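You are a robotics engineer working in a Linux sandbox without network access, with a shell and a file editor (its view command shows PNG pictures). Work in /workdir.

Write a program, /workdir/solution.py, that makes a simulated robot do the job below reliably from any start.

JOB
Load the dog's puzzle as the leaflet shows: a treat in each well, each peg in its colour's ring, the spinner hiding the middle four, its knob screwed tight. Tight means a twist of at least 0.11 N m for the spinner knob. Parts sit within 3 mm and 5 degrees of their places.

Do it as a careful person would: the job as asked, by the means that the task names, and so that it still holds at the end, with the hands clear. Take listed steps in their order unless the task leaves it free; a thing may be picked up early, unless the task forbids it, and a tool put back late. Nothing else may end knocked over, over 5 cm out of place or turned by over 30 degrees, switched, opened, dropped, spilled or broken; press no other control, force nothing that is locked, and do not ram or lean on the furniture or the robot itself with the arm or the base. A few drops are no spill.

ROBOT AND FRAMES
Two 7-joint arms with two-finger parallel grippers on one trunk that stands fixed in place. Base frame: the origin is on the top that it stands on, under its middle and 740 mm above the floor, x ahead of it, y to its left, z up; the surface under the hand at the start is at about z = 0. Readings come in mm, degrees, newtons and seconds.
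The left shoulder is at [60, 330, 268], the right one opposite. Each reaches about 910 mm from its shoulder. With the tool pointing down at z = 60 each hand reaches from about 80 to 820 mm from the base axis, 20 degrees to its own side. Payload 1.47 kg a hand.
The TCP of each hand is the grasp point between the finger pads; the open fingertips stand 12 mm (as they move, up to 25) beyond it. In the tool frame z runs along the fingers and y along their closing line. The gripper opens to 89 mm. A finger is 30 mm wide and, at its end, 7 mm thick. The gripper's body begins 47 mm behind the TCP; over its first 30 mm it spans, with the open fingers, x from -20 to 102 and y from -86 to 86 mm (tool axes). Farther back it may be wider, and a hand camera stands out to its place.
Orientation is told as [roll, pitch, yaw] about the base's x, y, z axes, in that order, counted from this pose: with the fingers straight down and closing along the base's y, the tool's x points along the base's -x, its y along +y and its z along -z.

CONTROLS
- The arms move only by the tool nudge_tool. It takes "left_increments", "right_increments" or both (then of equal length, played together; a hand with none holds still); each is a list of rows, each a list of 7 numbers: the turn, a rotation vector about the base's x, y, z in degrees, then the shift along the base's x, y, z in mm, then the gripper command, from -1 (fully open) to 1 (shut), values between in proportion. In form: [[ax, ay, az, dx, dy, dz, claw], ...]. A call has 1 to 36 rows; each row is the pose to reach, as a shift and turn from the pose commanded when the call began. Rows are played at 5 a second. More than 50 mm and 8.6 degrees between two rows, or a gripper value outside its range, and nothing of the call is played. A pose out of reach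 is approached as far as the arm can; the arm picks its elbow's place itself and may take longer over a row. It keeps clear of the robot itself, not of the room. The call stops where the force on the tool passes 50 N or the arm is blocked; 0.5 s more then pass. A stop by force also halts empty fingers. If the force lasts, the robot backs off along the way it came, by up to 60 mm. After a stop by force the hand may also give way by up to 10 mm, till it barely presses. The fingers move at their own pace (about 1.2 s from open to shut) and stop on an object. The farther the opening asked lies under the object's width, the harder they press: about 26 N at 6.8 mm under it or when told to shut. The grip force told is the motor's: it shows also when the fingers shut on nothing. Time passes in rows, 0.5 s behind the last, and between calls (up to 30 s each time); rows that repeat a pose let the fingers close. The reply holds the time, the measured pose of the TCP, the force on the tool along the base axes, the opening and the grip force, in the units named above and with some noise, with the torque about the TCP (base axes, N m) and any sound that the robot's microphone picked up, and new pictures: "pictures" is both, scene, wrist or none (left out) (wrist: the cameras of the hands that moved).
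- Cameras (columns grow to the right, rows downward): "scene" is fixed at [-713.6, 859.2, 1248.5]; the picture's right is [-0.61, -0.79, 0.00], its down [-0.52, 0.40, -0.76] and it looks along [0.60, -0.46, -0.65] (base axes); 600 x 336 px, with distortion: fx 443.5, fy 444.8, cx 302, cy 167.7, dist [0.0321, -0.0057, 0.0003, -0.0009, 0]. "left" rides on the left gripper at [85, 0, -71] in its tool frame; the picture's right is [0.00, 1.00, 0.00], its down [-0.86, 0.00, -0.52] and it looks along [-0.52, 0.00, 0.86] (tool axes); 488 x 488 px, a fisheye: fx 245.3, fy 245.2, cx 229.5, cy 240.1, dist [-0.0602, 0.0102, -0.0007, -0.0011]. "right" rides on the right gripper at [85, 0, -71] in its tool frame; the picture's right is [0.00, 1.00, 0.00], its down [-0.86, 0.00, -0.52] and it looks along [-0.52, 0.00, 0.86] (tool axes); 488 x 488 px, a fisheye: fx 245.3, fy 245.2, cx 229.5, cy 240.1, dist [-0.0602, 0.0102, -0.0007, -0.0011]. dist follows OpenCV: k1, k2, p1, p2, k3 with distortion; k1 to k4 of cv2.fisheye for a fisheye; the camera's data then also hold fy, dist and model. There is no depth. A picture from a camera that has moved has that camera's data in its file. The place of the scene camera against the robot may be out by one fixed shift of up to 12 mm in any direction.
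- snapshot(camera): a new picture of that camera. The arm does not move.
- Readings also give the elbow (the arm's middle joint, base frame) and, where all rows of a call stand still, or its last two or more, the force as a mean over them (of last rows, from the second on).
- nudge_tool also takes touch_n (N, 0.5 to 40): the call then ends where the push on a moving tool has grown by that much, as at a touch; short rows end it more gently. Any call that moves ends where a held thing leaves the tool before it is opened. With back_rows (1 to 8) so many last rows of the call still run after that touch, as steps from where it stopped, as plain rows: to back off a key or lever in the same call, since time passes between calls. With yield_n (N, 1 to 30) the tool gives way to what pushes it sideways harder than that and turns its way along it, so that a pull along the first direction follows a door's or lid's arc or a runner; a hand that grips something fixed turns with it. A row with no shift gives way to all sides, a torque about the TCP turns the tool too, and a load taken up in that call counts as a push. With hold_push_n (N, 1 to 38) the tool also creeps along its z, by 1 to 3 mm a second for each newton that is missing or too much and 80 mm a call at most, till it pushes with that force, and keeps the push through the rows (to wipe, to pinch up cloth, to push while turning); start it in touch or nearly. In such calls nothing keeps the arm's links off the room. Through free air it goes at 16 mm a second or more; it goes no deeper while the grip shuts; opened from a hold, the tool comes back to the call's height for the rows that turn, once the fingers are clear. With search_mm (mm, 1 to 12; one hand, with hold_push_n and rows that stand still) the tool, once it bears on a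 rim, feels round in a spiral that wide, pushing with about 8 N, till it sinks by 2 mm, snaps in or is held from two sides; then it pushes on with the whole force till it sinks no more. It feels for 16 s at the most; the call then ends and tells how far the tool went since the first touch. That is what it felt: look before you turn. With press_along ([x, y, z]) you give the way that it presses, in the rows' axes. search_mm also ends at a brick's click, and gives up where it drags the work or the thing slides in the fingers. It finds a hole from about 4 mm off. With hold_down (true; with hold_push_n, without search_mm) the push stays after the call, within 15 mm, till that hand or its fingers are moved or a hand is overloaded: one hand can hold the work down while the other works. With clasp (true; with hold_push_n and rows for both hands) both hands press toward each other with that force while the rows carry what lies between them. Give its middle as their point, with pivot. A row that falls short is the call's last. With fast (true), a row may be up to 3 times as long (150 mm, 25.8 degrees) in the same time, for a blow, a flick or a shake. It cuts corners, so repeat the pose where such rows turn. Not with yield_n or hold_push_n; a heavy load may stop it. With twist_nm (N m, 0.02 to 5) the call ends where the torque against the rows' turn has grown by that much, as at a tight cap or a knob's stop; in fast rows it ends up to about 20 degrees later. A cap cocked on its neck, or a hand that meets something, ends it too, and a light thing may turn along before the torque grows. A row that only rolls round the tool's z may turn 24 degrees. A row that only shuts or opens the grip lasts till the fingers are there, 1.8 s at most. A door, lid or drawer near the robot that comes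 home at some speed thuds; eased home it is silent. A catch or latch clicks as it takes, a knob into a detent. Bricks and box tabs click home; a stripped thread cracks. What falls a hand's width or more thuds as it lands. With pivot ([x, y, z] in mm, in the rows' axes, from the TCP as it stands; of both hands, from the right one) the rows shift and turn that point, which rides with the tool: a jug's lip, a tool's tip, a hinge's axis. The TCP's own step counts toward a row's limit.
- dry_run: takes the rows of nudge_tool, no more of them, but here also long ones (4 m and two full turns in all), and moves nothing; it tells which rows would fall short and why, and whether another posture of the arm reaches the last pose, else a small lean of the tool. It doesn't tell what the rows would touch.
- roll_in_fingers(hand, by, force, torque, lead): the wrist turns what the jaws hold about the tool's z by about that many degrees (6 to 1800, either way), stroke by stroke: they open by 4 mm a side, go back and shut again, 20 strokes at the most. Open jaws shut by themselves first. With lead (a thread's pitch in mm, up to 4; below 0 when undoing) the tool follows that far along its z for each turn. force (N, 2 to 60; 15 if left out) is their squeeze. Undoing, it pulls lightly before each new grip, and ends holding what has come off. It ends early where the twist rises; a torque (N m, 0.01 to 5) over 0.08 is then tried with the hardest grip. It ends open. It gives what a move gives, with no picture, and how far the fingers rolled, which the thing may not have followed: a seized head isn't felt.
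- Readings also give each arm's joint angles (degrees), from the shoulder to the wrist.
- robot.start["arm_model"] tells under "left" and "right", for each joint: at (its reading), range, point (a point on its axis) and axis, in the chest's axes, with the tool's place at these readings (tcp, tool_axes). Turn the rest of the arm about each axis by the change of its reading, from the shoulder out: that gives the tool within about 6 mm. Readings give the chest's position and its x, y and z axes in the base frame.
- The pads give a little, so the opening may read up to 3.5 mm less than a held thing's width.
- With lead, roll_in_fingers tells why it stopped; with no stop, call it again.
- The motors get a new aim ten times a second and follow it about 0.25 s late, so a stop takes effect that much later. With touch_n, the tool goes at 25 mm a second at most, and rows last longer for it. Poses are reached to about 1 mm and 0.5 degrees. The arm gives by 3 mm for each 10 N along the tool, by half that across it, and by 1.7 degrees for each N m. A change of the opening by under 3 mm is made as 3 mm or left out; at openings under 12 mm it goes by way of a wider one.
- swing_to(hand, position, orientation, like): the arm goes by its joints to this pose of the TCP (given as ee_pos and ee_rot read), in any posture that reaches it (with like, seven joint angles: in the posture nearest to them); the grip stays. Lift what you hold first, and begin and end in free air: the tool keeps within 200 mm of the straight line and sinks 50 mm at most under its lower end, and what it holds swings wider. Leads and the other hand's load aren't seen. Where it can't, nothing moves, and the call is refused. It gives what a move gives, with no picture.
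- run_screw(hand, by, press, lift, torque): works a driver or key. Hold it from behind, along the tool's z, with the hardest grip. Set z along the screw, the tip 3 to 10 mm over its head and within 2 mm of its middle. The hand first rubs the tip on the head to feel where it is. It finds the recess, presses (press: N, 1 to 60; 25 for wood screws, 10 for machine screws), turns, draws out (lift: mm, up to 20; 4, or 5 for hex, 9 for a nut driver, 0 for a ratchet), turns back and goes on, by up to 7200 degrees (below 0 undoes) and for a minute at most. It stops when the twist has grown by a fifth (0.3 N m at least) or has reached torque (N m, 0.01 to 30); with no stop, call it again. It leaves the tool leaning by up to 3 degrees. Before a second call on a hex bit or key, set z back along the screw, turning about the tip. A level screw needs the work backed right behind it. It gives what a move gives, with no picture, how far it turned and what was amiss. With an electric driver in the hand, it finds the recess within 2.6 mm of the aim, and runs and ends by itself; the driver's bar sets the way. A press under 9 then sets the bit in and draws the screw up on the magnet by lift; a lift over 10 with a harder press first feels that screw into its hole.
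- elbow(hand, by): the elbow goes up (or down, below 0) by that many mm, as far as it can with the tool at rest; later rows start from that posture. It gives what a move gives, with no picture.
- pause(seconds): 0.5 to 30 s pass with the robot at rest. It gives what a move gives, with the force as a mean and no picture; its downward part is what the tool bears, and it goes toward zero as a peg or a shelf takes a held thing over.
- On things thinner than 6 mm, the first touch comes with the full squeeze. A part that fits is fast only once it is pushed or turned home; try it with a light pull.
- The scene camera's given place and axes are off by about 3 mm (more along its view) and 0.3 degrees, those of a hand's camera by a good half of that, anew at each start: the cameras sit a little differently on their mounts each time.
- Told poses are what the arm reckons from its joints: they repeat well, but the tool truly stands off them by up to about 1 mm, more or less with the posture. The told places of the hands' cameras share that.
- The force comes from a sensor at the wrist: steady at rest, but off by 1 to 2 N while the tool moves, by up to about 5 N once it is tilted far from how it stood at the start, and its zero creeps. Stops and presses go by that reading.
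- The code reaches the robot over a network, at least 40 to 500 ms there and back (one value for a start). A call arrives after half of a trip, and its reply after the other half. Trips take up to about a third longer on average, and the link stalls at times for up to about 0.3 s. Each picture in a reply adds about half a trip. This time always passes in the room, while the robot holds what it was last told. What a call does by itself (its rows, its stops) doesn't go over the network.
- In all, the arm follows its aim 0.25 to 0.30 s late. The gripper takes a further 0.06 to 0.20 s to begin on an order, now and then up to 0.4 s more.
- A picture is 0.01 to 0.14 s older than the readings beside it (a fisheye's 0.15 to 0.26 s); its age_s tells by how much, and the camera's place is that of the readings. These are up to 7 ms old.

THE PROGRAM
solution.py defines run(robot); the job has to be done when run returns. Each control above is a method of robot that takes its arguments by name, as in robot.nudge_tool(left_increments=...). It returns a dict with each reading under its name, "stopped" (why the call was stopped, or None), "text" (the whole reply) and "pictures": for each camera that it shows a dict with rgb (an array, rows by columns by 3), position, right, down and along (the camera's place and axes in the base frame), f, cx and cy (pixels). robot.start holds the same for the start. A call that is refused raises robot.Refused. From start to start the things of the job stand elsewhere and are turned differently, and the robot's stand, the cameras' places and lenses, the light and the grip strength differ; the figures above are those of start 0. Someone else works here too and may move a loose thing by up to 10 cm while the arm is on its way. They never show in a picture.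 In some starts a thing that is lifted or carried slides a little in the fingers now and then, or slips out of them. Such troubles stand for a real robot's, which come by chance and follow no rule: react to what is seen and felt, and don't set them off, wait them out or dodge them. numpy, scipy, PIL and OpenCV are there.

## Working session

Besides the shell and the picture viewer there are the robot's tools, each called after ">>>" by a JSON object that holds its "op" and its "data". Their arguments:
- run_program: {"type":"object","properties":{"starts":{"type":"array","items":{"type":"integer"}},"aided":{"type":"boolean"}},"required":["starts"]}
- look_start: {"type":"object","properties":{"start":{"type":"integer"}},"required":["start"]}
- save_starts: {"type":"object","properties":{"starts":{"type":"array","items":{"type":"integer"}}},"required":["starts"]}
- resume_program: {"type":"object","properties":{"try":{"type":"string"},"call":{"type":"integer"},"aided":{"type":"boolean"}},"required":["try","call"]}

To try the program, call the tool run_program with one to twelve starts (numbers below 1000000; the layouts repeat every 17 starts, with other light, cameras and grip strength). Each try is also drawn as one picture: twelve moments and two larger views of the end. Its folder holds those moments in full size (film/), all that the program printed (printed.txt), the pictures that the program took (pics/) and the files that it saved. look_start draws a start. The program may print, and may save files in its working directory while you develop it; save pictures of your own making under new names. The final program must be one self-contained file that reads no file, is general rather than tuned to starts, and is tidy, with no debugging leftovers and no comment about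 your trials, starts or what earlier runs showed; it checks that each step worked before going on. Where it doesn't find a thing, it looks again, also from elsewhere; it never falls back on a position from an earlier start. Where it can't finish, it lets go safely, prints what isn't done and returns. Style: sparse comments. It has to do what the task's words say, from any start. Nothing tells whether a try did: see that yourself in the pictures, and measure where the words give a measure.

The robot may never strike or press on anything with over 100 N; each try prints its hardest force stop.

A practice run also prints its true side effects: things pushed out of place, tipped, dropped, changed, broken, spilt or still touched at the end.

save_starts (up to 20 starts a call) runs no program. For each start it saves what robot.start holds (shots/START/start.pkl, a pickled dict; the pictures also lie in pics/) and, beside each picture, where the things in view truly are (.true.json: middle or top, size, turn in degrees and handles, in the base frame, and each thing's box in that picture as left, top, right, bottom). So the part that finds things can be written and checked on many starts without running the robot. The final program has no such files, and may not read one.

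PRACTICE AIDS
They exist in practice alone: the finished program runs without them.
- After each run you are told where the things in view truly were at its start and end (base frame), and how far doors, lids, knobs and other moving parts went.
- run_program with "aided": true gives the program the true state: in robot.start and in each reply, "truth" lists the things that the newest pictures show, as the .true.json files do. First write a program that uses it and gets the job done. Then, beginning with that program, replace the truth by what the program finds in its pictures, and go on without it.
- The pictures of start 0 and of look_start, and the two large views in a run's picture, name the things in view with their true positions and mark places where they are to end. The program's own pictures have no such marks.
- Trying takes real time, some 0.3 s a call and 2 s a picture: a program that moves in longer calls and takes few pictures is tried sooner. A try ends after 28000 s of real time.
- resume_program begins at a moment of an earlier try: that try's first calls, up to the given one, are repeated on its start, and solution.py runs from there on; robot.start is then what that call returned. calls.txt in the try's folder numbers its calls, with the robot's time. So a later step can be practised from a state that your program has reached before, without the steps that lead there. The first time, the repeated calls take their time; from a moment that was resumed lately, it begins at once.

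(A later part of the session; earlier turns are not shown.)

```bash
cd /workdir; cat src/c_task.py
```

```text
# For each kind of part: its width, the height of the band that is gripped, and how far the fingertips reach past that.
GRIPS = {'treat': (26.0, 8.0, 1.0), 'spinner': (31.0, 19.0, 9.0), 'knob': (32.5, 9.0, 5.0),
         **{colour: (30.5, 41.5, 14.5) for colour in COLOURS}}
# The (radius, height) of the cylinders that a standing part takes up.
TIERS = {'treat': [(13, 16)], 'knob': [(16, 19)], 'spinner': [(72, 8), (16, 28)], **{colour: [(23, 18), (15, 51)] for colour in COLOURS}}
LOOKOUTS = [(330, 330), (330, 110), (300, 520), (240, 60), (430, 400)]
SEARCH_GRID = list(itertools.product((320, 470, 160), (0, 160, -160, 320, -320, 500, -500)))
MIDDLE = np.zeros(2)
TILT_RANGE = (-55.0, 30.0)
LEAF_ORBIT, LEAF_WIDTH, LEAF_TOP = 46.5, 52.0, 7.4
THREAD_PITCH, SCREWING_Z = 1.25, 96.5
TIGHT_NM = 0.2
TRIES = 8


def by_faces(held):
    """Tells whether a part that lies so in the tool's frame has its axis along the fingers' closing line."""
    return abs(held[1, 2]) > 0.7


def grip_width(kind, held):
    return SHAPES[kind].height if by_faces(held) else GRIPS[kind][0]


def righting_tilt(held):
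    """The tilt of the hand at which that part is upright."""
    return 0.0 if by_faces(held) else np.degrees(np.arctan2(-held[0, 2], -held[2, 2]))


class Puzzle:
    def __init__(self, robot):
        self.robot = robot
        self.arms = [Arm(robot, 'left'), Arm(robot, 'right')]
        self.board = None
        self.rings = np.zeros((4, 4))
        self.seen = {kind: [] for kind in GRIPS}
        self.fitted = {}
        self.filled = set()
        self.failures = []
        # The kind of part being worked on, and its pose if it has been found fallen.
        self.kind, self.stray = 'treat', None
        # The arm in use, the kind of part that it holds, and that part's pose in the tool's frame.
        self.arm, self.load, self.held = self.arms[0], None, None
        self.askew = False

    # Seeing

    def carried(self, view):
        return [(SHAPES[self.load], view.tool @ self.held)] if self.load else []

    def on_the_board(self, board):
        return [(POST, board)] + [(SHAPES[kind], board @ pose) for kind, pose in self.fitted.items()]

    def see_board(self, view, focus=None):
        """Measures the board anew in this view; tells whether it was seen."""
        middle_open = 'spinner' not in self.fitted

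        def refine(guess):
            others = self.carried(view) + self.on_the_board(guess)
            return fit(board_shape(middle_open), guess, [view], (8, 8, 0.5, 0.1, 0.1, 4), others=others, focus=focus)
        pose, match = (None, 0) if self.board is None else refine(self.board)
        if match < 0.7:
            guess = spot_board(view, middle_open, self.carried(view))
            if guess is not None:
                if self.board is not None and abs(wrap(yaw_of(guess) - yaw_of(self.board))) > 90:
                    guess = guess @ upright((0, 0), 0, 180)
                pose, match = best_of([(pose, match), refine(guess)])
        if match < 0.55:
            return False
        anchor = np.r_[MIDDLE if focus is None else focus, BOARD_TOP]
        yaw = yaw_of(pose)
        self.board = upright((apply(pose, anchor) - turn('z', yaw) @ anchor)[:2], 0, yaw)
        return True

    def note(self, view):
        """Remembers the loose parts in this view, and gives them."""
        found = {kind: spot_knob(view) if kind == 'knob' else spot_part(view, kind) for kind in GRIPS if kind not in ('treat', self.load, *self.fitted)}
        found['treat'] = spot_treats(view, self.board)
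        for kind, poses in found.items():
            for pose in poses:
                self.forget(kind, pose)
                self.seen[kind].append(pose)
        return found

    def forget(self, kind, pose):
        self.seen[kind] = [p for p in self.seen[kind] if apart(p[:2, 3], pose[:2, 3]) > 22]

    def look(self, arm):
        view = arm.view()
        if self.see_board(view):
            self.rings += ring_shares(view, self.board)
        self.note(view)
        return view

    def survey(self, enough, arms=None, z=260.0):
        """Looks over the table from one place after another until enough() holds."""
        for (x, y), arm in itertools.product(LOOKOUTS, arms or self.arms):
            if enough():
                return
            self.use(arm)
            if arm.travel(arm.lookout(x, y, z)):
                self.look(arm)

    def look_round(self, xy):
        """Gives views of a place from three sides."""
        arm = min(self.arms, key=lambda a: abs(apart(xy, a.base) - 430) + 90 * (a is not self.arm))
        if not arm.calibrated:
            self.calibrate(arm)
        self.use(arm)
        arm.raise_elbow()
        xy = np.array([min(xy[0], 490), xy[1]])
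        xy = arm.base + np.clip(apart(xy, arm.base), FREE_RADIUS + 10, 600) * heading(arm.bearing(xy))
        arm.asked_opening = FULL_OPENING
        rolls = np.array([45, 165, 285]) + 15 * (len(self.failures) % 3)
        return [self.look(arm) for roll in (rolls if arm.roll_of(arm.stance()) < 180 else rolls[::-1])
                if arm.travel(np.r_[xy, TRAVEL_Z, arm.yaw_for(xy, roll), 0])]

    def examine(self, xy):
        """Searches round a place for a fallen part of the kind being worked on."""
        kind, self.stray = self.kind, None
        views = self.look_round(xy)
        if len(views) < 2:
            return
        self.seen[kind] = [pose for pose in self.seen[kind] if apart(pose[:2, 3], views[0].tool[:2, 3]) > 150 or
                           fit(SHAPES[kind], pose, views, (4, 4, 0, 0, 0, 0), (5, 3, 2))[1] > 0.65]
        if kind != 'treat' and any(apart(pose[:2, 3], xy) < 150 for pose in self.seen[kind]):
            return
        self.stray = find_stray(kind, views, self.board, self.on_the_board(self.board), self.columns())
        if kind == 'treat' and self.stray is None:
            for well in set(map(tuple, WELLS)) - self.filled:
                if apart(self.site(well), xy) < 140:
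                    self.settle(well, views)

    def calibrate(self, arm):
        """Finds how the hand's camera sits, by looking at the board from several sides."""
        self.use(arm)
        views = []
        for roll, z in ((40, 190), (100, TRAVEL_Z), (170, TRAVEL_Z), (240, TRAVEL_Z)):
            middle = self.board[:2, 3]
            yaw = arm.yaw_for(middle, roll)
            if arm.travel(np.r_[middle + 25 * heading(yaw), z, yaw, 0]):
                before, view = self.board, arm.view()
                if self.see_board(view):
                    views = views + [view] if apart(before[:2, 3], self.board[:2, 3]) < 9 else [view]
                    self.note(view)
        if len(views) >= 3:
            mount, match = calibrate(views, self.board, 'spinner' not in self.fitted)
            if match > 0.6:
                arm.mount, arm.calibrated = mount, True

    # Choosing stances

    def use(self, arm):
        """Makes this the working arm, with the other one out of the way."""
        self.arm = arm
        for other in self.arms:
            if other is not arm:
                other.park()

    def site(self, spot, z=0.0):
        return apply(self.board, np.r_[spot, z])

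    def columns(self, ignore=None):
        """(x, y, radius, top) of all that stands on the table, but for the board and the part at ignore."""
        parts = [(kind, pose) for kind, poses in self.seen.items() for pose in poses] + \
                [(kind, self.board @ pose) for kind, pose in self.fitted.items()]
        return [(*arm.base, 76, 330) for arm in self.arms] + [(0, 0, 62, 999), (*self.board[:2, 3], 6, POST_TOP)] + \
               [(*pose[:2, 3], radius, pose[2, 3] + top) for kind, pose in parts for radius, top in TIERS[kind]
                if ignore is None or apart(pose[:2, 3], ignore) > 15]

    def crowding(self, stance, opening, ignore=None, over_board=False):
        """A penalty that grows as the hand comes near anything."""
        spheres = gripper_spheres(opening)
        centres, radii = apply(tool_pose(stance), spheres[:, :3]), spheres[:, 3]
        gaps = [np.min(np.hypot(np.maximum(np.hypot(*(centres[:, :2] - (x, y)).T) - radius, 0),
                                np.maximum(centres[:, 2] - top, 0)) - radii) for x, y, radius, top in self.columns(ignore)]
        if not over_board:
            outside = abs(apply(np.linalg.inv(self.board), centres)) - np.r_[BOARD_HALF, BOARD_TOP]
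            gaps.append(np.min(np.linalg.norm(np.maximum(outside, 0), axis=1) - radii))
        # The leaflet leans back behind the parts.
        foot = max(530.0, stance[0] + 45)
        gaps.append(np.min((foot + 0.5 * centres[:, 2] - centres[:, 0]) * 0.89 - radii))
        return float(np.sum(np.maximum(15 - np.array(gaps), 0) ** 2) / 10)

    @staticmethod
    def strain(arm, stance):
        """A penalty for stances at the limits of the arm or far from where it is."""
        reach = [arm.wrist_reach(stance), arm.wrist_reach(at_height(stance, TRAVEL_Z))]
        roll = arm.roll_of(stance)
        return max(0, max(reach) - 615) + max(0, 150 - min(reach)) + 0.3 * max(0, abs(roll - 180) - 145) + \
            0.01 * abs(roll - arm.roll_of(arm.stance()))

    def grasp_stance(self, kind, pose, yaw, tilt):
        """The stance for taking a part, at the nearest yaw that suits it."""
        (_, band, depth), lean = GRIPS[kind], lean_of(pose)
        point = apply(pose, [0, 0, band])
        ground = max(SHAPES[kind].levels(pose)[0] + LEAF_TOP * (kind == 'spinner'), BOARD_TOP * on_board(self.board, point))
        if 6 < lean < 174:
            period = 90 if kind in ('treat', 'knob') and 60 < lean < 120 else 180
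            yaw += wrap(np.degrees(np.arctan2(pose[1, 2], pose[0, 2])) - yaw, period)
            depth = depth if lean < 45 else 8.0
        elif kind in SYMMETRY:
            # Each pad meets two lobes of the knob, or a flat of the spinner's hub.
            yaw += wrap(yaw_of(pose) + 22.5 - yaw, 45)
        if not on_board(self.board, point):
            # Close to the board's side, the fingers are set off from it.
            local = apply(np.linalg.inv(self.board), point)[:2]
            away = self.board[:2, :2] @ (local - np.clip(local, -BOARD_HALF, BOARD_HALF))
            point[:2] += heading(yaw) * (heading(yaw) @ away) * max(0, 20 / np.linalg.norm(away) - 1)
        along = tool_pose([0, 0, 0, yaw, tilt])[:3, 2]
        tips = point + depth * along
        tips[2] = max(tips[2], ground + 2 + 14 * abs(np.sin(np.radians(tilt))))
        return np.r_[tips - along * fingertip(GRIPS[kind][0]), yaw, tilt]

    def grasps(self, kind, pose, target):
        """(penalty, arm, stance) for the ways to take a part."""
        xy, options = apply(pose, [0, 0, GRIPS[kind][1]])[:2], []
        for arm in self.arms:
            # Near its own foot an arm has to lean the hand, with the camera outward.
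            radius = min(apart(xy, arm.base), apart(target, arm.base) + 30)
            lean = 0.0 if radius > 222 else min(4 + (222 - radius) * 0.19, 27.0)
            detour = 25 * (apart(target, arm.base) > 690) + 10 * (not arm.calibrated) + 0.3 * lean + \
                0.1 * max(0, -arm.side * xy[1] - 120) + 10 * (kind == 'knob' and lean > 0)
            rolls, tilts = range(20, 341, 10) if lean == 0 else range(165, 196, 15), [lean]
            if lean_of(pose) > 6:
                rolls, tilts = range(45, 360, 90), range(-50, 31, 10)
            for roll, tilt in itertools.product(rolls, tilts):
                stance = self.grasp_stance(kind, pose, arm.yaw_for(xy, roll), tilt)
                held = np.linalg.inv(tool_pose(stance)) @ pose
                penalty = detour + self.strain(arm, stance) + \
                    self.crowding(stance, grip_width(kind, held) + 16, pose[:2, 3], on_board(self.board, xy))
                if lean_of(pose) > 6:
                    righting = righting_tilt(held)
                    penalty += 0.6 * abs(righting - np.clip(righting, *TILT_RANGE)) + (1 if kind == 'spinner' else 0.1) * abs(righting) + \
                        (40 + 0.2 * abs(tilt)) * by_faces(held)
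                options.append((penalty, arm, stance))
        return sorted(options, key=lambda option: option[0])

    def placing_stance(self, point, yaw):
        """The stance at which the held part has its foot at this point, and is as upright as the wrist allows."""
        tilt = np.clip(righting_tilt(self.held), *TILT_RANGE)
        return np.r_[point - tool_pose([0, 0, 0, yaw, tilt])[:3, :3] @ self.held[:3, 3], yaw, tilt]

    def fitting_stance(self, spot, z, yaw):
        """The same for a place on the board; for the spinner, at the nearest yaw that lays its leaves over the wells."""
        if self.load == 'spinner':
            yaw += wrap(yaw_of(self.board) - yaw_of(tool_pose(self.placing_stance(np.zeros(3), yaw)) @ self.held), 90)
        return self.placing_stance(self.site(spot, z), yaw)

    def approach(self, options):
        """Travels to above the best of these stances that its arm can reach, and gives it."""
        def alike(arm, stance, others, angle):
            return sum(a is arm and apart(s, stance) < 40 and np.abs(s[3:] - stance[3:]).max() < angle for a, s in others)
        tried = []
        for _, arm, stance in sorted(options, key=lambda option: option[0] + 15 * alike(*option[1:], self.failures, 30)):
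            if sum(a is arm for a, _ in tried) >= 9 or alike(arm, stance, tried, 19):
                continue
            tried.append((arm, stance))
            self.use(arm)
            arm.raise_elbow()
            path = arm.route(stance)
            arrived = arm.can_reach(path + line(path[-1], stance)) and arm.travel(stance)
            self.check_grip()
            if arrived:
                return stance
        raise Trouble('out of reach')

    # Taking a part

    def find(self, kind):
        """The pose of a loose part of this kind; a fallen one comes first."""
        self.kind = kind
        self.survey(lambda: self.stray is not None or self.seen[kind])
        for xy in SEARCH_GRID:
            if self.stray is None and not self.seen[kind]:
                self.examine(xy)
        if self.stray is not None:
            return self.stray
        if not self.seen[kind]:
            raise Trouble('not found')
        if kind == 'treat':
            return max(self.seen[kind], key=lambda p: min(apart(p[:2, 3], arm.base) for arm in self.arms) + 99 * p[2, 3])
        return self.seen[kind][-1]

    def hover_over(self, kind, pose, target):
        """Brings an open hand over the part, following it if it was moved. Gives its pose, the stance for it and the view."""
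        for _ in range(4):
            options = self.grasps(kind, pose, target)
            if not options[0][1].calibrated:
                self.calibrate(options[0][1])
            for arm in self.arms:
                arm.asked_opening = GRIPS[kind][0] + 24
            self.forget(kind, pose)
            stance = self.approach(options)
            view = self.arm.view()
< truncated lines 298-383 >
...rom where an upright hand can take it to the target."""
        arm, kind = self.arm, self.load
        radius, columns = TIERS[kind][0][0], np.array(self.columns())

        def awkwardness(arm, xy):
            return max(0, abs(apart(xy, arm.base) - 450) - 190)

        def penalty(xy):
            room = min(np.min(np.hypot(*(columns[:, :2] - xy).T) - columns[:, 2]), 520 - xy[0],
                       np.max(abs(apply(np.linalg.inv(self.board), [*xy, 0])[:2]) - BOARD_HALF)) - radius
            return 3 * max(0, 45 - room) + awkwardness(arm, xy) + 0.03 * apart(xy, arm.stance()) + \
                min(awkwardness(a, xy) + awkwardness(a, target) for a in self.arms)
        spots = sorted(map(np.array, itertools.product(range(160, 481, 20), range(-560, 561, 20))), key=penalty)
        for _ in range(8):
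            xy = spots[0]
            spots = [spot for spot in spots if apart(spot, xy) > 70]
            stances = [self.placing_stance(np.r_[xy, 0], arm.yaw_for(xy, roll)) for roll in range(20, 341, 20)]
            stance = self.approach([(self.strain(arm, s) + self.crowding(s, GRIPS[kind][0] + 12), arm, s) for s in stances])
            view = self.see_held()
            pixels = view.project(lathe([(r, 0) for r in np.linspace(5, radius + 22, 6)], xy))
            visible = view.sample(view.clear * (1 - view.cover(self.carried(view), 4)), pixels) > 0.99
            if np.sum(visible & (view.sample(view.mask('bare'), pixels) < 0.5)) > 0.06 * visible.sum():
                continue
            arm.move(self.placing_stance(np.r_[xy, -3], stance[3]), 5, touch_n=3)
            self.check_grip()
            pose = arm.tool() @ self.held
            if SHAPES[kind].levels(pose)[0] < (10 if self.askew else 6):
                self.let_go()
                if self.askew:
                    return self.examine(xy)
                return self.seen[kind].append(upright(xy, 0, yaw_of(pose)))
            arm.rise()
        raise Trouble('no free spot')

    # Putting a part in its place

    def bring(self, kind, spot, hover, seat):
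        """Fetches a part, and centres it with its foot at the height hover over its place on the board."""
        self.fetch(kind, self.site(spot))
        arm = self.arm
        for _ in range(4):
            point, options = self.site(spot), []
            for roll in range(20, 341, 10):
                stance = self.fitting_stance(spot, seat, arm.yaw_for(point, roll))
                blind = 0.03 * apart(apply(tool_pose(stance), [85, 0, -71]), self.board[:2, 3])
                unwound = 0.1 * abs(roll - 180 - 140 * arm.side) * (kind == 'knob')
                options.append((self.strain(arm, stance) + self.crowding(stance, GRIPS[kind][0] + 12, point, True) + blind + unwound,
                                arm, stance))
            self.approach(options)
            if not self.see_board(self.see_held()):
                self.survey(lambda: self.see_board(arm.view()), [arm])
            elif apart(point, self.site(spot)) < 15:
                return self.align(spot, hover)
        raise Trouble('the board keeps moving')

    def align(self, spot, z):
        """Centres the part over its place with its foot at this height, by what the camera sees of both."""
        arm = self.arm
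        for _ in range(4):
            stance = self.fitting_stance(spot, z, arm.stance()[3])
            arm.play(line(arm.stance(), stance, 20) + [stance])
            if not self.see_board(self.see_held(), spot):
                raise Trouble('the board is not in sight')
            miss = self.fitting_stance(spot, z, arm.stance()[3]) - arm.stance()
            if np.linalg.norm(miss[:3]) < 2.5 and np.linalg.norm(miss[3:]) < 3:
                return
            if np.linalg.norm(miss[:2]) > 15:
                break
        raise Trouble('it does not come over its place')

    def lower(self, spot, z, force):
        """Lowers the part straight into its place, until its foot is at this height or it touches."""
        arm = self.arm
        goal = self.fitting_stance(spot, z, arm.stance()[3])
        arm.play([at_height(goal, arm.stance()[2])] + line(at_height(goal, arm.stance()[2]), goal, 3), touch_n=force)
        self.check_grip()

    def insert(self, spot, mouth, seat):
        """Lowers the part to its seat, and feels for the way in if it bears on the rim."""
        for search in (False, True, False, True):
            self.lower(spot, seat - 3, 4)
            if search and self.foot() > seat + 2:
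                self.arm.play([self.arm.stance()] * 3, hold_push_n=8, search_mm=3, press_along=[0, 0, -1])
                self.check_grip()
            if self.foot() < seat + 2:
                return
            self.arm.move(at_height(self.arm.stance(), self.arm.stance()[2] + mouth + 4 - self.foot()), 10)
            self.align(spot, mouth + 4)
        raise Trouble('it does not go in')

    def put_treat(self, well):
        if tuple(well) in self.filled:
            return
        self.bring('treat', well, BOARD_TOP + 6, BOARD_TOP - 6)
        tips = apply(self.arm.aim, [(x, 0, fingertip(24)) for x in (-14, 14)])[:, 2].min()
        self.lower(well, self.foot() - (tips - BOARD_TOP - 0.5), 2)
        self.let_go()
        if not lies_flat(self.look(self.arm), self.site(well)):
            raise Trouble('the treat is not seen flat in its well')
        self.filled.add(tuple(well))

    def settle(self, well, views):
        """Finds out whether this well holds a treat, and tips it over until it lies flat."""
        for _ in range(10):
            centre = self.site(well)[:2]
            pose = find_in_well(views, centre, self.on_the_board(self.board))
            if pose is None:
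                return
            if lean_of(pose) == 0:
                return self.filled.add(well)
            self.tip_over(pose, centre)
            views = self.look_round(centre)
        raise Trouble('a treat does not lie flat')

    def tip_over(self, pose, centre):
        """Pushes high up on the face of a treat in a well, with a corner of the shut fingers."""
        normal, inward = pose[:3, 2], np.r_[centre - apply(pose, [0, 0, 8])[:2], 0]
        normal = normal * np.sign(normal[2] if abs(normal[2]) > 0.25 else -normal @ inward)
        way = -normal[:2] / np.linalg.norm(normal[:2])
        spot = apply(pose, [0, 0, 8]) + 8 * normal + 9 * np.r_[way * normal[2], np.linalg.norm(normal[:2])]
        start, end = (np.r_[centre + way * np.clip(way @ (p[:2] - centre), -11.5, 11.5), max(p[2], LEDGE + 1.5)]
                      for p in (spot + 9 * normal, spot - 24 * normal))
        options = []
        for arm, roll in itertools.product(self.arms, (90, 270)):
            yaw = arm.yaw_for(centre, roll)
            stance = np.r_[0, 0, 0, yaw + wrap(np.degrees(np.arctan2(way[1], way[0])) - yaw, 180), -45]
            stance[:3] = start - apply(tool_pose(stance), [-15, 0, fingertip(0)])
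            options.append((self.strain(arm, stance) + self.crowding(stance, 0, None, True) + 30 * (arm is not self.arm), arm, stance))
            arm.asked_opening = 0
        stance = self.approach(options)
        arm, goal = self.arm, stance + np.r_[end - start, 0, 0]
        arm.move(at_height(stance, stance[2] + 25), 20)
        if not arm.move(stance, 3, touch_n=2):
            # The corner has landed on the treat, and drags it over by its top.
            stance[2] = arm.stance()[2] - 1.2
            goal[2] = min(goal[2], stance[2]) if abs(normal[2]) > 0.25 else stance[2] - 1
        arm.play([stance] + line(stance, goal, 1.0), touch_n=12)
        arm.rise()

    def measure(self, view, kind):
        """A fitted part's pose on the board, as this view shows it, or None."""
        others = [(SHAPES[other], self.board @ pose) for other, pose in self.fitted.items()
                  if other != kind and (kind == 'spinner' or other != 'spinner')]
        spread = (0.3, 0.3, 4, 0.3, 0.3, 15 * (kind in SYMMETRY))
        guesses = [self.board @ self.fitted[kind] @ upright(MIDDLE, 0, yaw) for yaw in range(0, SYMMETRY.get(kind, 1), 15)]
        pose, match = best_of(fit(SHAPES[kind], guess, [view], spread, others=others) for guess in guesses)
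        return np.linalg.inv(self.board) @ pose if match > 0.25 else None

    def put_on(self, kind, spot, mouth, seat):
        self.bring(kind, spot, mouth + 6, seat)
        self.insert(spot, mouth, seat)
        self.fitted[kind] = upright(spot, seat)
        self.seen[kind] = []
        self.let_go()
        pose = self.measure(self.look(self.arm), kind)
        if pose is None or abs(pose[2, 3] - seat) > 4:
            del self.fitted[kind]
            raise Trouble('it is not seated')

    def put_peg(self, colour):
        wells = max(itertools.permutations(range(4)), key=lambda wells: self.rings[range(4), wells].sum())
        self.put_on(colour, CORNER_WELLS[wells[COLOURS.index(colour)]], BOARD_TOP, LEDGE)

    def overlook(self):
        """Gives a view from above the board's middle."""
        middle = self.site(MIDDLE, TRAVEL_Z)
        if apart(self.arm.stance(), middle) > 60:
            stances = [(arm, np.r_[middle, arm.yaw_for(middle, roll), 0]) for arm in self.arms for roll in range(20, 341, 20)]
            self.approach([(self.strain(arm, stance) + 20 * (arm is not self.arm), arm, stance) for arm, stance in stances])
        return self.look(self.arm)

    def square_spinner(self):
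        """Checks that the leaves lie over the wells; if not, takes one leaf by its sides and leads it there."""
        for _ in range(4):
            pose = self.measure(self.overlook(), 'spinner')
            if pose is None:
                raise Trouble('the spinner is not in sight')
            error = wrap(yaw_of(pose), 90)
            if abs(error) < 2:
                return
            options = []
            for arm, leaf in itertools.product(self.arms, range(45, 360, 90)):
                point = self.site(LEAF_ORBIT * heading(leaf + error), BOARD_TOP + 2 + fingertip(LEAF_WIDTH))
                for facing in (0, 180):
                    middle = arm.yaw_for(point, 180)
                    stance = np.r_[point, middle + wrap(yaw_of(self.board) + leaf + error + facing - middle), 0]
                    penalty = self.strain(arm, stance) + self.crowding(stance, LEAF_WIDTH + 12, self.site(MIDDLE), True)
                    options.append((penalty + 20 * (arm is not self.arm), arm, stance))
                arm.asked_opening = LEAF_WIDTH + 12
            stance = self.approach(options)
            arm, middle = self.arm, self.site(MIDDLE)
            arm.move(at_height(stance, 95))
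            if not arm.move(stance, 5, touch_n=4):
                raise Trouble('the fingers met something')
            arm.grip(LEAF_WIDTH - 2)
            arm.play([np.r_[middle + turn('z', -angle) @ (stance[:3] - middle), stance[3] - angle, 0]
                      for angle in np.r_[np.linspace(0, error, 2 + int(abs(error) / 4)), error]], touch_n=10)
            arm.grip(LEAF_WIDTH + 12)
            arm.rise()
        raise Trouble('the spinner does not stay over the wells')

    def put_knob(self):
        if 'knob' in self.fitted:
            self.overlook()
            self.arm.grip(GRIPS['knob'][0] + 14)
        else:
            self.bring('knob', MIDDLE, POST_TOP + 5, POST_SHOULDER)
            self.insert(MIDDLE, POST_TOP, POST_TOP - 3)
            self.load, self.seen['knob'], self.fitted['knob'] = None, [], upright(MIDDLE, POST_SHOULDER)
            stance = self.arm.stance()
            sweep = min(300.0, 160 + self.arm.side * (self.arm.roll_of(stance) - 180))
            self.arm.play(line(stance, stance - [0, 0, 0, sweep, 0], swing=12), hold_push_n=4, twist_nm=0.1)
        arm = self.arm
        for _ in range(5):
            if arm.read('opening') > GRIPS['knob'][0] + 5:
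                arm.move(np.r_[self.site(MIDDLE, SCREWING_Z), arm.stance()[3], 0], 5, touch_n=6)
            if arm.read('opening') < 20:
                del self.fitted['knob']
                raise Trouble('it is not in the fingers')
            arm.take(self.robot.roll_in_fingers(hand=arm.name, by=1800, force=15, torque=TIGHT_NM, lead=THREAD_PITCH))
            if arm.reply['stopped'] and self.knob_is_tight():
                break
        else:
            raise Trouble('it does not get tight')
        arm.grip(GRIPS['knob'][0] + 12)
        arm.rise()
        self.measure(self.look(arm), 'knob')

    def knob_is_tight(self):
        """Turns the knob on, degree by degree, to read how hard it resists."""
        arm = self.arm
        arm.grip(0)
        for _ in range(20):
            arm.play([arm.stance() - [0, 0, 0, 1.5, 0]] * 2)
            if arm.read('ft_torque')[2] >= TIGHT_NM:
                return True
        return False

    # The job

    def recover(self, keep_load):
        """Gets the hand clear after a failed step, and looks for the part if it is no longer held."""
        arm = self.arm
        self.failures.append((arm, arm.stance()))
        if self.load:
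            arm.rise()
            self.check_grip()
            if not keep_load:
                self.set_down(self.site(MIDDLE))
            return
        arm.grip(max(arm.asked_opening, arm.read('opening') + 12))
        arm.rise()
        if self.kind not in self.fitted:
            self.examine(arm.stance()[:2])

    def attempt(self, step, *arguments):
        for count in range(TRIES):
            try:
                if count:
                    self.recover(keep_load=count % 2)
                step(*arguments)
                return True
            except (Trouble, self.robot.Refused) as trouble:
                print(f'Retrying: {trouble}')
        return False

    def work(self):
        """Does the steps in their order; gives the names of those that are left undone."""
        for arm in self.arms:
            self.look(arm)
        self.survey(lambda: self.board is not None and len(self.seen['treat']) >= 6 and all(self.seen.values()))
        for z in (190.0, 330.0):
            self.survey(lambda: self.board is not None, z=z)
        steps = [('a treat in a middle well', self.put_treat, well) for well in MIDDLE_WELLS] + \
                [('the spinner', self.put_on, 'spinner', MIDDLE, POST_TOP, BOARD_TOP), ('the knob', self.put_knob),
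                 ('the turn of the spinner', self.square_spinner)] + \
                [('a treat in a corner well', self.put_treat, well) for well in CORNER_WELLS] + \
                [(f'the {colour} peg', self.put_peg, colour) for colour in COLOURS] + \
                [('the turn of the spinner', self.square_spinner)]
        while steps and self.board is not None and self.attempt(*steps[0][1:]):
            steps.pop(0)
        return [step[0] for step in steps]


def run(robot):
    puzzle = Puzzle(robot)
    undone = puzzle.work()
    for arm in puzzle.arms:
        arm.park()
    print('Not done: ' + ', '.join(undone) if undone else 'The puzzle is loaded.')
```

```bash
cd /workdir; sed -n 285,390p src/c_task.py
```

```text
        return self.seen[kind][-1]

    def hover_over(self, kind, pose, target):
        """Brings an open hand over the part, following it if it was moved. Gives its pose, the stance for it and the view."""
        for _ in range(4):
            options = self.grasps(kind, pose, target)
            if not options[0][1].calibrated:
                self.calibrate(options[0][1])
            for arm in self.arms:
                arm.asked_opening = GRIPS[kind][0] + 24
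            self.forget(kind, pose)
            stance = self.approach(options)
            view = self.arm.view()
            found = self.note(view)[kind]
            if pose is self.stray:
                return pose, stance, view
            if not found:
                raise Trouble('not where it was')
            expected, pose = pose, min(found, key=lambda p: apart(p[:2, 3], pose[:2, 3]))
            if apart(expected[:2, 3], pose[:2, 3]) < 15:
                return pose, self.grasp_stance(kind, pose, *stance[3:]), view
        raise Trouble('it keeps moving')

    def pick(self, kind, target):
        """Takes a part of this kind and lifts it."""
        pose, stance, far = self.hover_over(kind, self.find(kind), target)
        arm, shape, fallen = self.arm, SHAPES[kind], pose is self.stray
        self.stray = None
        tips = apply(tool_pose(stance), [(x, 0, fingertip(GRIPS[kind][0])) for x in (-14, 14)])[:, 2].min()
        rise = apply(pose, shape.lumps[-1])[:, 2].max() + 12 - tips
        if not (arm.move(at_height(stance, max(stance[2] + rise, 90))) and arm.move(at_height(stance, stance[2] + rise), 5, touch_n=6)):
            raise Trouble('the hand met something')
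        near = arm.view()
        self.forget(kind, pose)
        if kind == 'treat' and not fallen:
            pose = fit(shape, pose, [far, near], (5, 5, 5, 0, 0, 0))[0]
            pose[2, 3] = min((0.0, TRAY_FLOOR, BOARD_TOP), key=lambda z: abs(z - pose[2, 3]))
        spread = (1, 1, 0, 0, 0, 2) if fallen else (5, 5, 0, 0, 0, 20 * (kind in SYMMETRY))
        pose, match = fit(shape, pose, [near], spread, (3, 2) if fallen else (8, 5, 3, 2))
        if match < (0.25 if fallen else 0.5):
            raise Trouble('not where it was')
        stance = self.grasp_stance(kind, pose, *stance[3:])
        above = at_height(stance, stance[2] + rise - 4)
        arm.asked_opening = grip_width(kind, np.linalg.inv(tool_pose(stance)) @ pose) + 14
        arm.play(line(arm.stance(), above, 5) + [above] * 4 * fallen + line(above, stance, 5), touch_n=5)
        if arm.stance()[2] > stance[2] + 2.5:
            raise Trouble('the fingers met something')
        arm.grip(0)
        self.load, self.held = kind, np.linalg.inv(arm.tool()) @ pose
        self.held[1, 3] -= apply(self.held, [0, 0, GRIPS[kind][1]])[1]
        self.askew = lean_of(pose) > 6
        self.see_held(standing=True)
        arm.rise()
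        self.check_grip()

    def fetch(self, kind, target):
        """Takes a part, and takes it anew until it is held squarely by a hand that reaches the target."""
        for _ in range(5):
            if not self.load:
                self.pick(kind, target)
            if not (self.askew or apart(target, self.arm.base) > 700 or kind == 'knob' and lean_of(self.held) < 177):
                return
            self.set_down(target)
        raise Trouble('no good grip')

    def check_grip(self):
        if self.load and abs(self.arm.read('opening') - grip_width(self.load, self.held) + 1.7) > 5:
            self.load = None
            raise Trouble('it is not in the fingers')

    def see_held(self, standing=False):
        """Measures anew how the part lies in the fingers, and gives the view."""
        self.check_grip()
        view, shape = self.arm.view(), SHAPES[self.load]
        frame, spin = turn('z', self.arm.stance()[3]), 5 * (self.load in SYMMETRY)
        pose = view.tool @ self.held
        if standing:
            slid, match = fit(shape, pose, [view], (3, 1, 0, 0, 0, spin), (6, 4, 3, 2), frame=frame)
        else:
            # A carried part may slide down; a shift across is believed only where it explains the picture clearly better.
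            slid, match = best_of(fit(shape, pose_of([0, 0, -drop]) @ pose, [view], (0, 0.5, 4, 0, 0, spin), (5, 3, 2), frame=frame)
                                  for drop in (0, 4, 8))
            shifted, better = fit(shape, slid, [view], (4, 0.5, 4, 0, 0, spin), frame=frame)
            if better > max(match + 0.15, 0.75):
                slid, match = shifted, better
        if match > 0.4:
            self.held = np.linalg.inv(view.tool) @ slid
        return view

    def foot(self):
        return (self.arm.tool() @ self.held)[2, 3]

    def let_go(self):
        self.arm.grip(grip_width(self.load, self.held) + 12)
        self.load = None
        self.arm.rise()

    def set_down(self, target):
        """Stands the held part on a bare spot, from where an upright hand can take it to the target."""
        arm, kind = self.arm, self.load
        radius, columns = TIERS[kind][0][0], np.array(self.columns())

        def awkwardness(arm, xy):
            return max(0, abs(apart(xy, arm.base) - 450) - 190)

        def penalty(xy):
```

```bash
cd /workdir; cat src/b_arm.py; cat src/x_drop.py; cat src/z_debug.py
```

```text
# A stance is [x, y, z, yaw, tilt] of the TCP; a positive tilt leans the wrist toward the camera's side.
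TRAVEL_Z = 145.0
FULL_OPENING = 89.0
FREE_RADIUS = 260.0


class Trouble(Exception):
    """A step did not work."""


def tool_pose(stance):
    return pose_of(stance[:3], turn('yz', [-stance[4], stance[3]]) @ TOOL_DOWN)


def at_height(stance, z):
    return np.r_[stance[:2], z, stance[3:]]


def line(a, b, step=40.0, swing=8.0):
    count = int(max(np.linalg.norm((b - a)[:3]) / step, np.linalg.norm((b - a)[3:]) / swing)) + 1
    return list(np.linspace(a, b, count + 1)[1:])


def gripper_spheres(opening):
    half, tip = opening / 2, fingertip(opening)
    pairs = [(11, half + 3.5, tip - 4, 4.5), (9, half + 6, tip - 22, 8), (6, half + 14, tip - 42, 14),
             (0, half + 24, -50, 18), (0, 25, -85, 38)]
    return np.array([(sx * x, sy * y, z, r) for x, y, z, r in pairs for sx, sy in SIGNS] +
                    [(50, 0, -85, 16), (84, 0, -68, 20), (0, 0, -130, 42), (0, 0, -190, 48), (0, 0, -247, 50)])


class Arm:
    def __init__(self, robot, name):
        self.robot, self.name = robot, name
        self.side = 1 if name == 'left' else -1
        self.base = np.array([60.0, 330.0 * self.side])
        self.reply = robot.start
        self.aim = self.tool()
        self.asked_opening = FULL_OPENING
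        self.mount = np.zeros(6)
        self.calibrated = self.parked = False

    def read(self, key):
        return np.array(self.reply[f'{self.name}_{key}'], float)

    def tool(self):
        return pose_of(self.read('ee_pos'), turn('xyz', self.read('ee_rot')) @ TOOL_DOWN)

    def bearing(self, xy):
        return np.degrees(np.arctan2(xy[1] - self.base[1], xy[0] - self.base[0]))

    def yaw_for(self, xy, roll):
        """The yaw at which the wrist is rolled this far (0 to 360) from the camera facing the arm's own foot."""
        return self.bearing(xy) + self.side * roll

    def roll_of(self, stance):
        return self.side * (stance[3] - self.bearing(stance))

    def stance(self):
        yaw = np.degrees(np.arctan2(-self.aim[0, 1], self.aim[1, 1]))
        near = self.yaw_for(self.aim[:2, 3], self.read('joint angles')[6] + 180)
        return np.r_[self.aim[:3, 3], near + wrap(yaw - near), np.degrees(np.arcsin(-self.aim[2, 0]))]

    def wrist_reach(self, stance):
        """About how far the wrist is from the shoulder at this stance."""
        axis, outward = tool_pose(stance)[:3, 2], np.r_[heading(self.bearing(stance)), 0]
        across = outward - axis * (outward @ axis)
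        return np.linalg.norm(stance[:3] - 247 * axis - 76 * across / np.linalg.norm(across) - np.r_[self.base, 268])

    def _rows(self, stances):
        claw = float(np.clip(1 - 2 * self.asked_opening / FULL_OPENING, -1, 1))
        return {f'{self.name}_increments': [
            [*Rotation.from_matrix(pose[:3, :3] @ self.aim[:3, :3].T).as_rotvec(degrees=True).tolist(),
             *(pose[:3, 3] - self.aim[:3, 3]).tolist(), claw] for pose in map(tool_pose, stances)]}

    def take(self, reply):
        self.reply, self.parked = reply, False
        self.aim = self.tool()

    def play(self, stances, **options):
        """Plays the stances; tells whether the last one was reached."""
        for i in range(0, len(stances), 36):
            chunk = stances[i:i + 36]
            self.take(self.robot.nudge_tool(**self._rows(chunk), **options))
            goal = tool_pose(chunk[-1])
            miss = np.r_[self.aim[:3, 3] - goal[:3, 3],
                         Rotation.from_matrix(self.aim[:3, :3] @ goal[:3, :3].T).as_rotvec(degrees=True)]
            if self.reply['stopped'] or np.linalg.norm(miss[:3]) > 4 or np.linalg.norm(miss[3:]) > 3:
                return False
            # Rows count from the commanded pose, round which the reached one scatters.
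            if np.linalg.norm(miss[:3]) < 1.5 and 'hold_push_n' not in options:
                self.aim = moved(goal, 0.25 * miss)
        return True

    def move(self, goal, step=40.0, **options):
        return self.play(line(self.stance(), np.array(goal, float), step), **options)

    def rise(self):
        stance = self.stance()
        return stance[2] > TRAVEL_Z - 5 or self.move(at_height(stance, TRAVEL_Z), 25)

    def grip(self, opening):
        self.asked_opening = opening
        self.play([self.stance()] * 3)
        return float(self.read('opening'))

    def view(self):
        picture = self.reply['pictures'].get(self.name) or self.robot.snapshot(camera=self.name)['pictures'][self.name]
        return View(picture, self.mount, self.tool(), float(self.read('opening')))

    def route(self, goal):
        """Stances up to travelling height, across, clear of the arm's own foot, and to above the goal."""
        start = self.stance()
        first, last = at_height(start, max(start[2], TRAVEL_Z)), at_height(goal, max(goal[2], TRAVEL_Z))
        if np.linalg.norm(last[:2] - first[:2]) < 25 and abs(last[3] - first[3]) < 25:
            return line(start, first) + line(first, last)

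        def outward(stance):
            if apart(stance, self.base) >= FREE_RADIUS:
                return np.r_[stance[:4], max(stance[4], 0)]
            return np.r_[self.base + FREE_RADIUS * heading(self.bearing(stance)), stance[2:4], 0]
        a, b = outward(first), outward(last)
        across = line(a, b, 34, 6.5)
        for share, stance in zip(np.linspace(0, 1, len(across) + 1)[1:], across):
            stance[:2] = outward(stance)[:2]
            stance[3] = self.yaw_for(stance, self.roll_of(a) + share * (self.roll_of(b) - self.roll_of(a)))
        stops = [start, first, a, *across, last]
        return [s for p, q in zip(stops, stops[1:]) if np.abs(q - p).max() > 0.01 for s in line(p, q)] or [last]

    def can_reach(self, stances):
        picks = np.unique(np.linspace(0, len(stances) - 1, 30).round().astype(int))
        try:
            return 'short' not in self.robot.dry_run(**self._rows([stances[i] for i in picks]))['text']
        except self.robot.Refused:
            return False

    def travel(self, goal):
        """Goes to above the goal."""
        path = self.route(goal)
        return self.play(path + [path[-1]])

    def raise_elbow(self):
        if abs(self.read('joint angles')[2]) > 45 and apart(self.stance(), self.base) > 230 and self.rise():
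            try:
                self.take(self.robot.elbow(hand=self.name, by=300))
            except self.robot.Refused:
                pass

    def lookout(self, x, y, z=260.0):
        xy = np.array([x, y * self.side])
        return np.r_[xy, z, self.yaw_for(xy, max(20.0, -self.side * self.bearing(xy))), 0]

    def park(self):
        if not self.parked:
            goal = self.lookout(320, 450)
            self.raise_elbow()
            self.parked = self.travel(goal)


# ---- practice harness: the program itself lets parts go, to exercise the recovery
import random as _rnd
_PLAN = PLAN
_grasps0, _align0, _ex0, _work0 = Puzzle.grasps, Puzzle.align, Puzzle.examine, Puzzle.work
def _next(self, kind):
    return _PLAN[0][1] if _PLAN and _PLAN[0][0] == ('peg' if kind in COLOURS else kind) else None
def _grasps(self, kind, pose, target):
    opts = _grasps0(self, kind, pose, target)
    if (_next(self, kind) or '').startswith('side') and lean_of(pose) < 6:
        opts = [(p + self.crowding(s2, 45, pose[:2, 3]), a, s2) for p, a, s in opts for s2 in [self.grasp_stance(kind, pose, s[3], 30)]]
    return sorted(opts, key=lambda o: o[0])
def _align(self, spot, z):
    mode = _next(self, self.load)
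    if mode is None or mode == 'none':
        if mode: _PLAN.pop(0)
        return _align0(self, spot, z)
    _PLAN.pop(0)
    a = self.arm; how, where = mode.split('-')
    for _ in range(999):
        loc = np.array([_rnd.uniform(-230, 230), _rnd.uniform(-170, 170)])
        if where == 'pit': loc = np.array(spot, float)
        xy = self.site(loc)[:2]
        ob = on_board(self.board, xy, -15); off = not on_board(self.board, xy, 16)
        far = all(apart(xy, c[:2]) > c[2] + 50 for c in self.columns())
        if where == 'pit' or far and 300 < apart(xy, a.base) < 560 and 150 < xy[0] < 470 and \
                {'board': ob and min(apart(loc, w) for w in WELLS) > 33, 'table': off and not on_board(self.board, xy, 60), 'wall': off and on_board(self.board, xy, 19),
                 'any': True}[where]: break
    _off = np.array([_rnd.uniform(-5, 5), _rnd.uniform(-5, 5), 0])
    floor = 36 if where in ('board', 'pit') else 0
    tilt = -55 if how in ('side', 'tilt') else a.stance()[4]
    def st(roll):
        yaw = a.yaw_for(xy, roll); R = tool_pose([0, 0, 0, yaw, tilt]); P = R @ self.held
        mid = apply(P, [0, 0, 8]); low = SHAPES[self.load].levels(P)[0]; mid = mid + (where == 'pit') * _off
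        return np.r_[xy - mid[:2], (floor + 4 - low) if how == 'side' else 140, yaw, tilt]
    ss = [st(r) for r in range(20, 341, 20)]
    s = self.approach([(self.strain(a, s) + self.crowding(s, 45, None, floor > 0) + _rnd.random() * 5, a, s) for s in ss])
    a.move(s, 5, touch_n=4)
    w = a.asked_opening; a.grip(50); a.rise(); a.grip(0)
    print(f'Retrying: HARNESS let {self.load} go, {mode} at {xy.round()}')
    self.check_grip()
def _examine(self, xy):
    _ex0(self, xy)
    name = {'treat': 'treat', 'knob': 'knob', 'spinner': 'clover'}.get(self.kind, 'peg')
    tr = next((R['truth'] for _, _, R in self.robot.log[::-1] if isinstance(R, dict) and 'truth' in R), [])
    tr = tr['things'] if isinstance(tr, dict) else tr
    odd = [(t['centre'], t['tilt']) for t in tr if name in t['name'] and 'tin' not in t['name'] and (t['tilt'] % 180 > 3 or t['centre'][2] not in (12, 16)) and apart(t['centre'], xy) < 220]
    s = self.stray; odd = str(odd).replace('.0', '')
    print(f"Retrying: EXAMINED {self.kind} stray", None if s is None else (apply(s, [0, 0, SHAPES[self.kind].height / 2]).round(1), round(lean_of(s))), 'truth', odd)
Puzzle.grasps, Puzzle.align, Puzzle.examine = _grasps, _align, _examine
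_fw0 = find_in_well
def find_in_well(views, well, others):
    p = _fw0(views, well, others)
    tr = next((R['truth'] for _, _, R in _Rec.me.log[::-1] if isinstance(R, dict) and 'truth' in R), [])
    tr = tr['things'] if isinstance(tr, dict) else tr
    t = [((t['centre'][:2] - well).round().tolist(), t['tilt']) for t in tr if t['name'] == 'dog treat' and apart(t['centre'], well) < 20]
    if t or p is not None: print('Retrying: WEDGED', None if p is None else round(lean_of(p)), t)
    return p
def _work(self):
    _rnd.seed(int(abs(self.robot.start['left_ee_pos'][0]) * 10) + SEED)
    if SKIP_TREATS: self.put_treat = lambda well: None
    if ONLY_TREATS: self.put_on = self.put_knob = self.square_spinner = self.put_peg = lambda *a: None
    return _work0(self)
Puzzle.work = _work


import pickle as _pk, sys as _sys, traceback as _tb
np.set_printoptions(precision=2, suppress=True, linewidth=200)
class _Rec:
    n = 0
    def __init__(s, robot):
        s.r, s.log, s.Refused, s.start, s.n = robot, [('start', None, robot.start)], robot.Refused, robot.start, 0
    def __getattr__(s, name):
        def call(**k):
            s.n += 1; _Rec.n = s.n
            who = '<'.join(f.name for f in _tb.extract_stack()[-2:-8:-1] if f.name not in ('work', 'run', 'play', '<lambda>', 'attempt', '_run0'))
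            try: R = getattr(s.r, name)(**k)
            except s.Refused as e:
                s.log.append((name, k, str(e))); print(f'#{s.n} REFUSED', name, e); raise
            s.log.append((name, k, R))
            h = 'left' if 'left_increments' in k or k.get('hand') == 'left' or k.get('camera') == 'left' else 'right'
            o = {a: b for a, b in k.items() if 'incr' not in a and a != 'hand'}
            if name == 'dry_run':
                if 'short' in R['text']: print(f'#{s.n} dry', R['text'][:200])
            elif name != 'snapshot':
                ex = [f'{a}: {b}' for a, b in R.items() if not a.startswith(('left_', 'right_', 'chest', 'text', 'pictures', 'truth', 'stopped')) and a != 't' and 'allow' not in a]
                print(f"#{s.n} t{R['t']} {h[0]} {who} {o or ''} p{R[h+'_ee_pos']} r{R[h+'_ee_rot']} F{R[h+'_force']} T{R[h+'_ft_torque'][2]} w{R[h+'_opening']}/{R[h+'_gripper_force']} J3={R[h+'_joint angles'][2]}", (R['stopped'] or '')[:90], *ex)
            return R
        return call
_fit0, _cal0 = fit, calibrate
def fit(shape, pose, views, spread, *a, **k):
    p, m = _fit0(shape, pose, views, spread, *a, **k)
    who = _sys._getframe(1).f_code.co_name
    if who == '<genexpr>': who = _sys._getframe(3).f_code.co_name
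    if not who.startswith(('spot_', 'fit_stray', 'find_in_well')):
        nm = [n for n, s in SHAPES.items() if s is shape] or ['board']
        print(f'   fit {who} {nm[0]} {p[:3, 3]} yaw {yaw_of(p):.1f} lean {lean_of(p):.1f} d{k.get("frame", np.eye(3)).T @ (p[:3, 3] - pose[:3, 3])} m{m:.2f}')
    return p, m
_fs0 = fit_stray
def fit_stray(kind, point, views, others):
    p, m = _fs0(kind, point, views, others)
    print(f'   stray {kind} from {point} mid {apply(p, [0, 0, SHAPES[kind].height / 2])} lean {lean_of(p):.0f} low {SHAPES[kind].levels(p)[0]:.1f} m{m:.2f}')
    return p, m
def calibrate(*a):
    r = _cal0(*a); print('   calibrate', r); return r
_run0 = run
def run(robot):
    rec = _Rec.me = _Rec(robot)
    try: _run0(rec)
    except Exception: _tb.print_exc(file=_log); _ev.append('CRASH ' + _tb.format_exc()[-600:])
    finally:
        for n, k, R in rec.log:
            if isinstance(R, dict):
                for p in R.get('pictures', {}).values(): p['rgb'] = None
        _pk.dump(rec.log, open('log.pkl', 'wb'))
        _print0(*[e.replace('Retrying: ', '')[:110] for e in _ev if 'not in the fingers' not in e or 'PLAN' not in globals()], sep='\n'); _log.close()
_ev = []
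_log = open('log.txt', 'w')
_print0 = print
def print(*a, **k):
    if a and isinstance(a[0], str) and a[0].startswith(('Retry', 'Not done', 'The puzzle')): _ev.append(f'#{_Rec.n} ' + ' '.join(map(str, a)))
    k.pop('file', None); _print0(*a, **k, file=_log)
```

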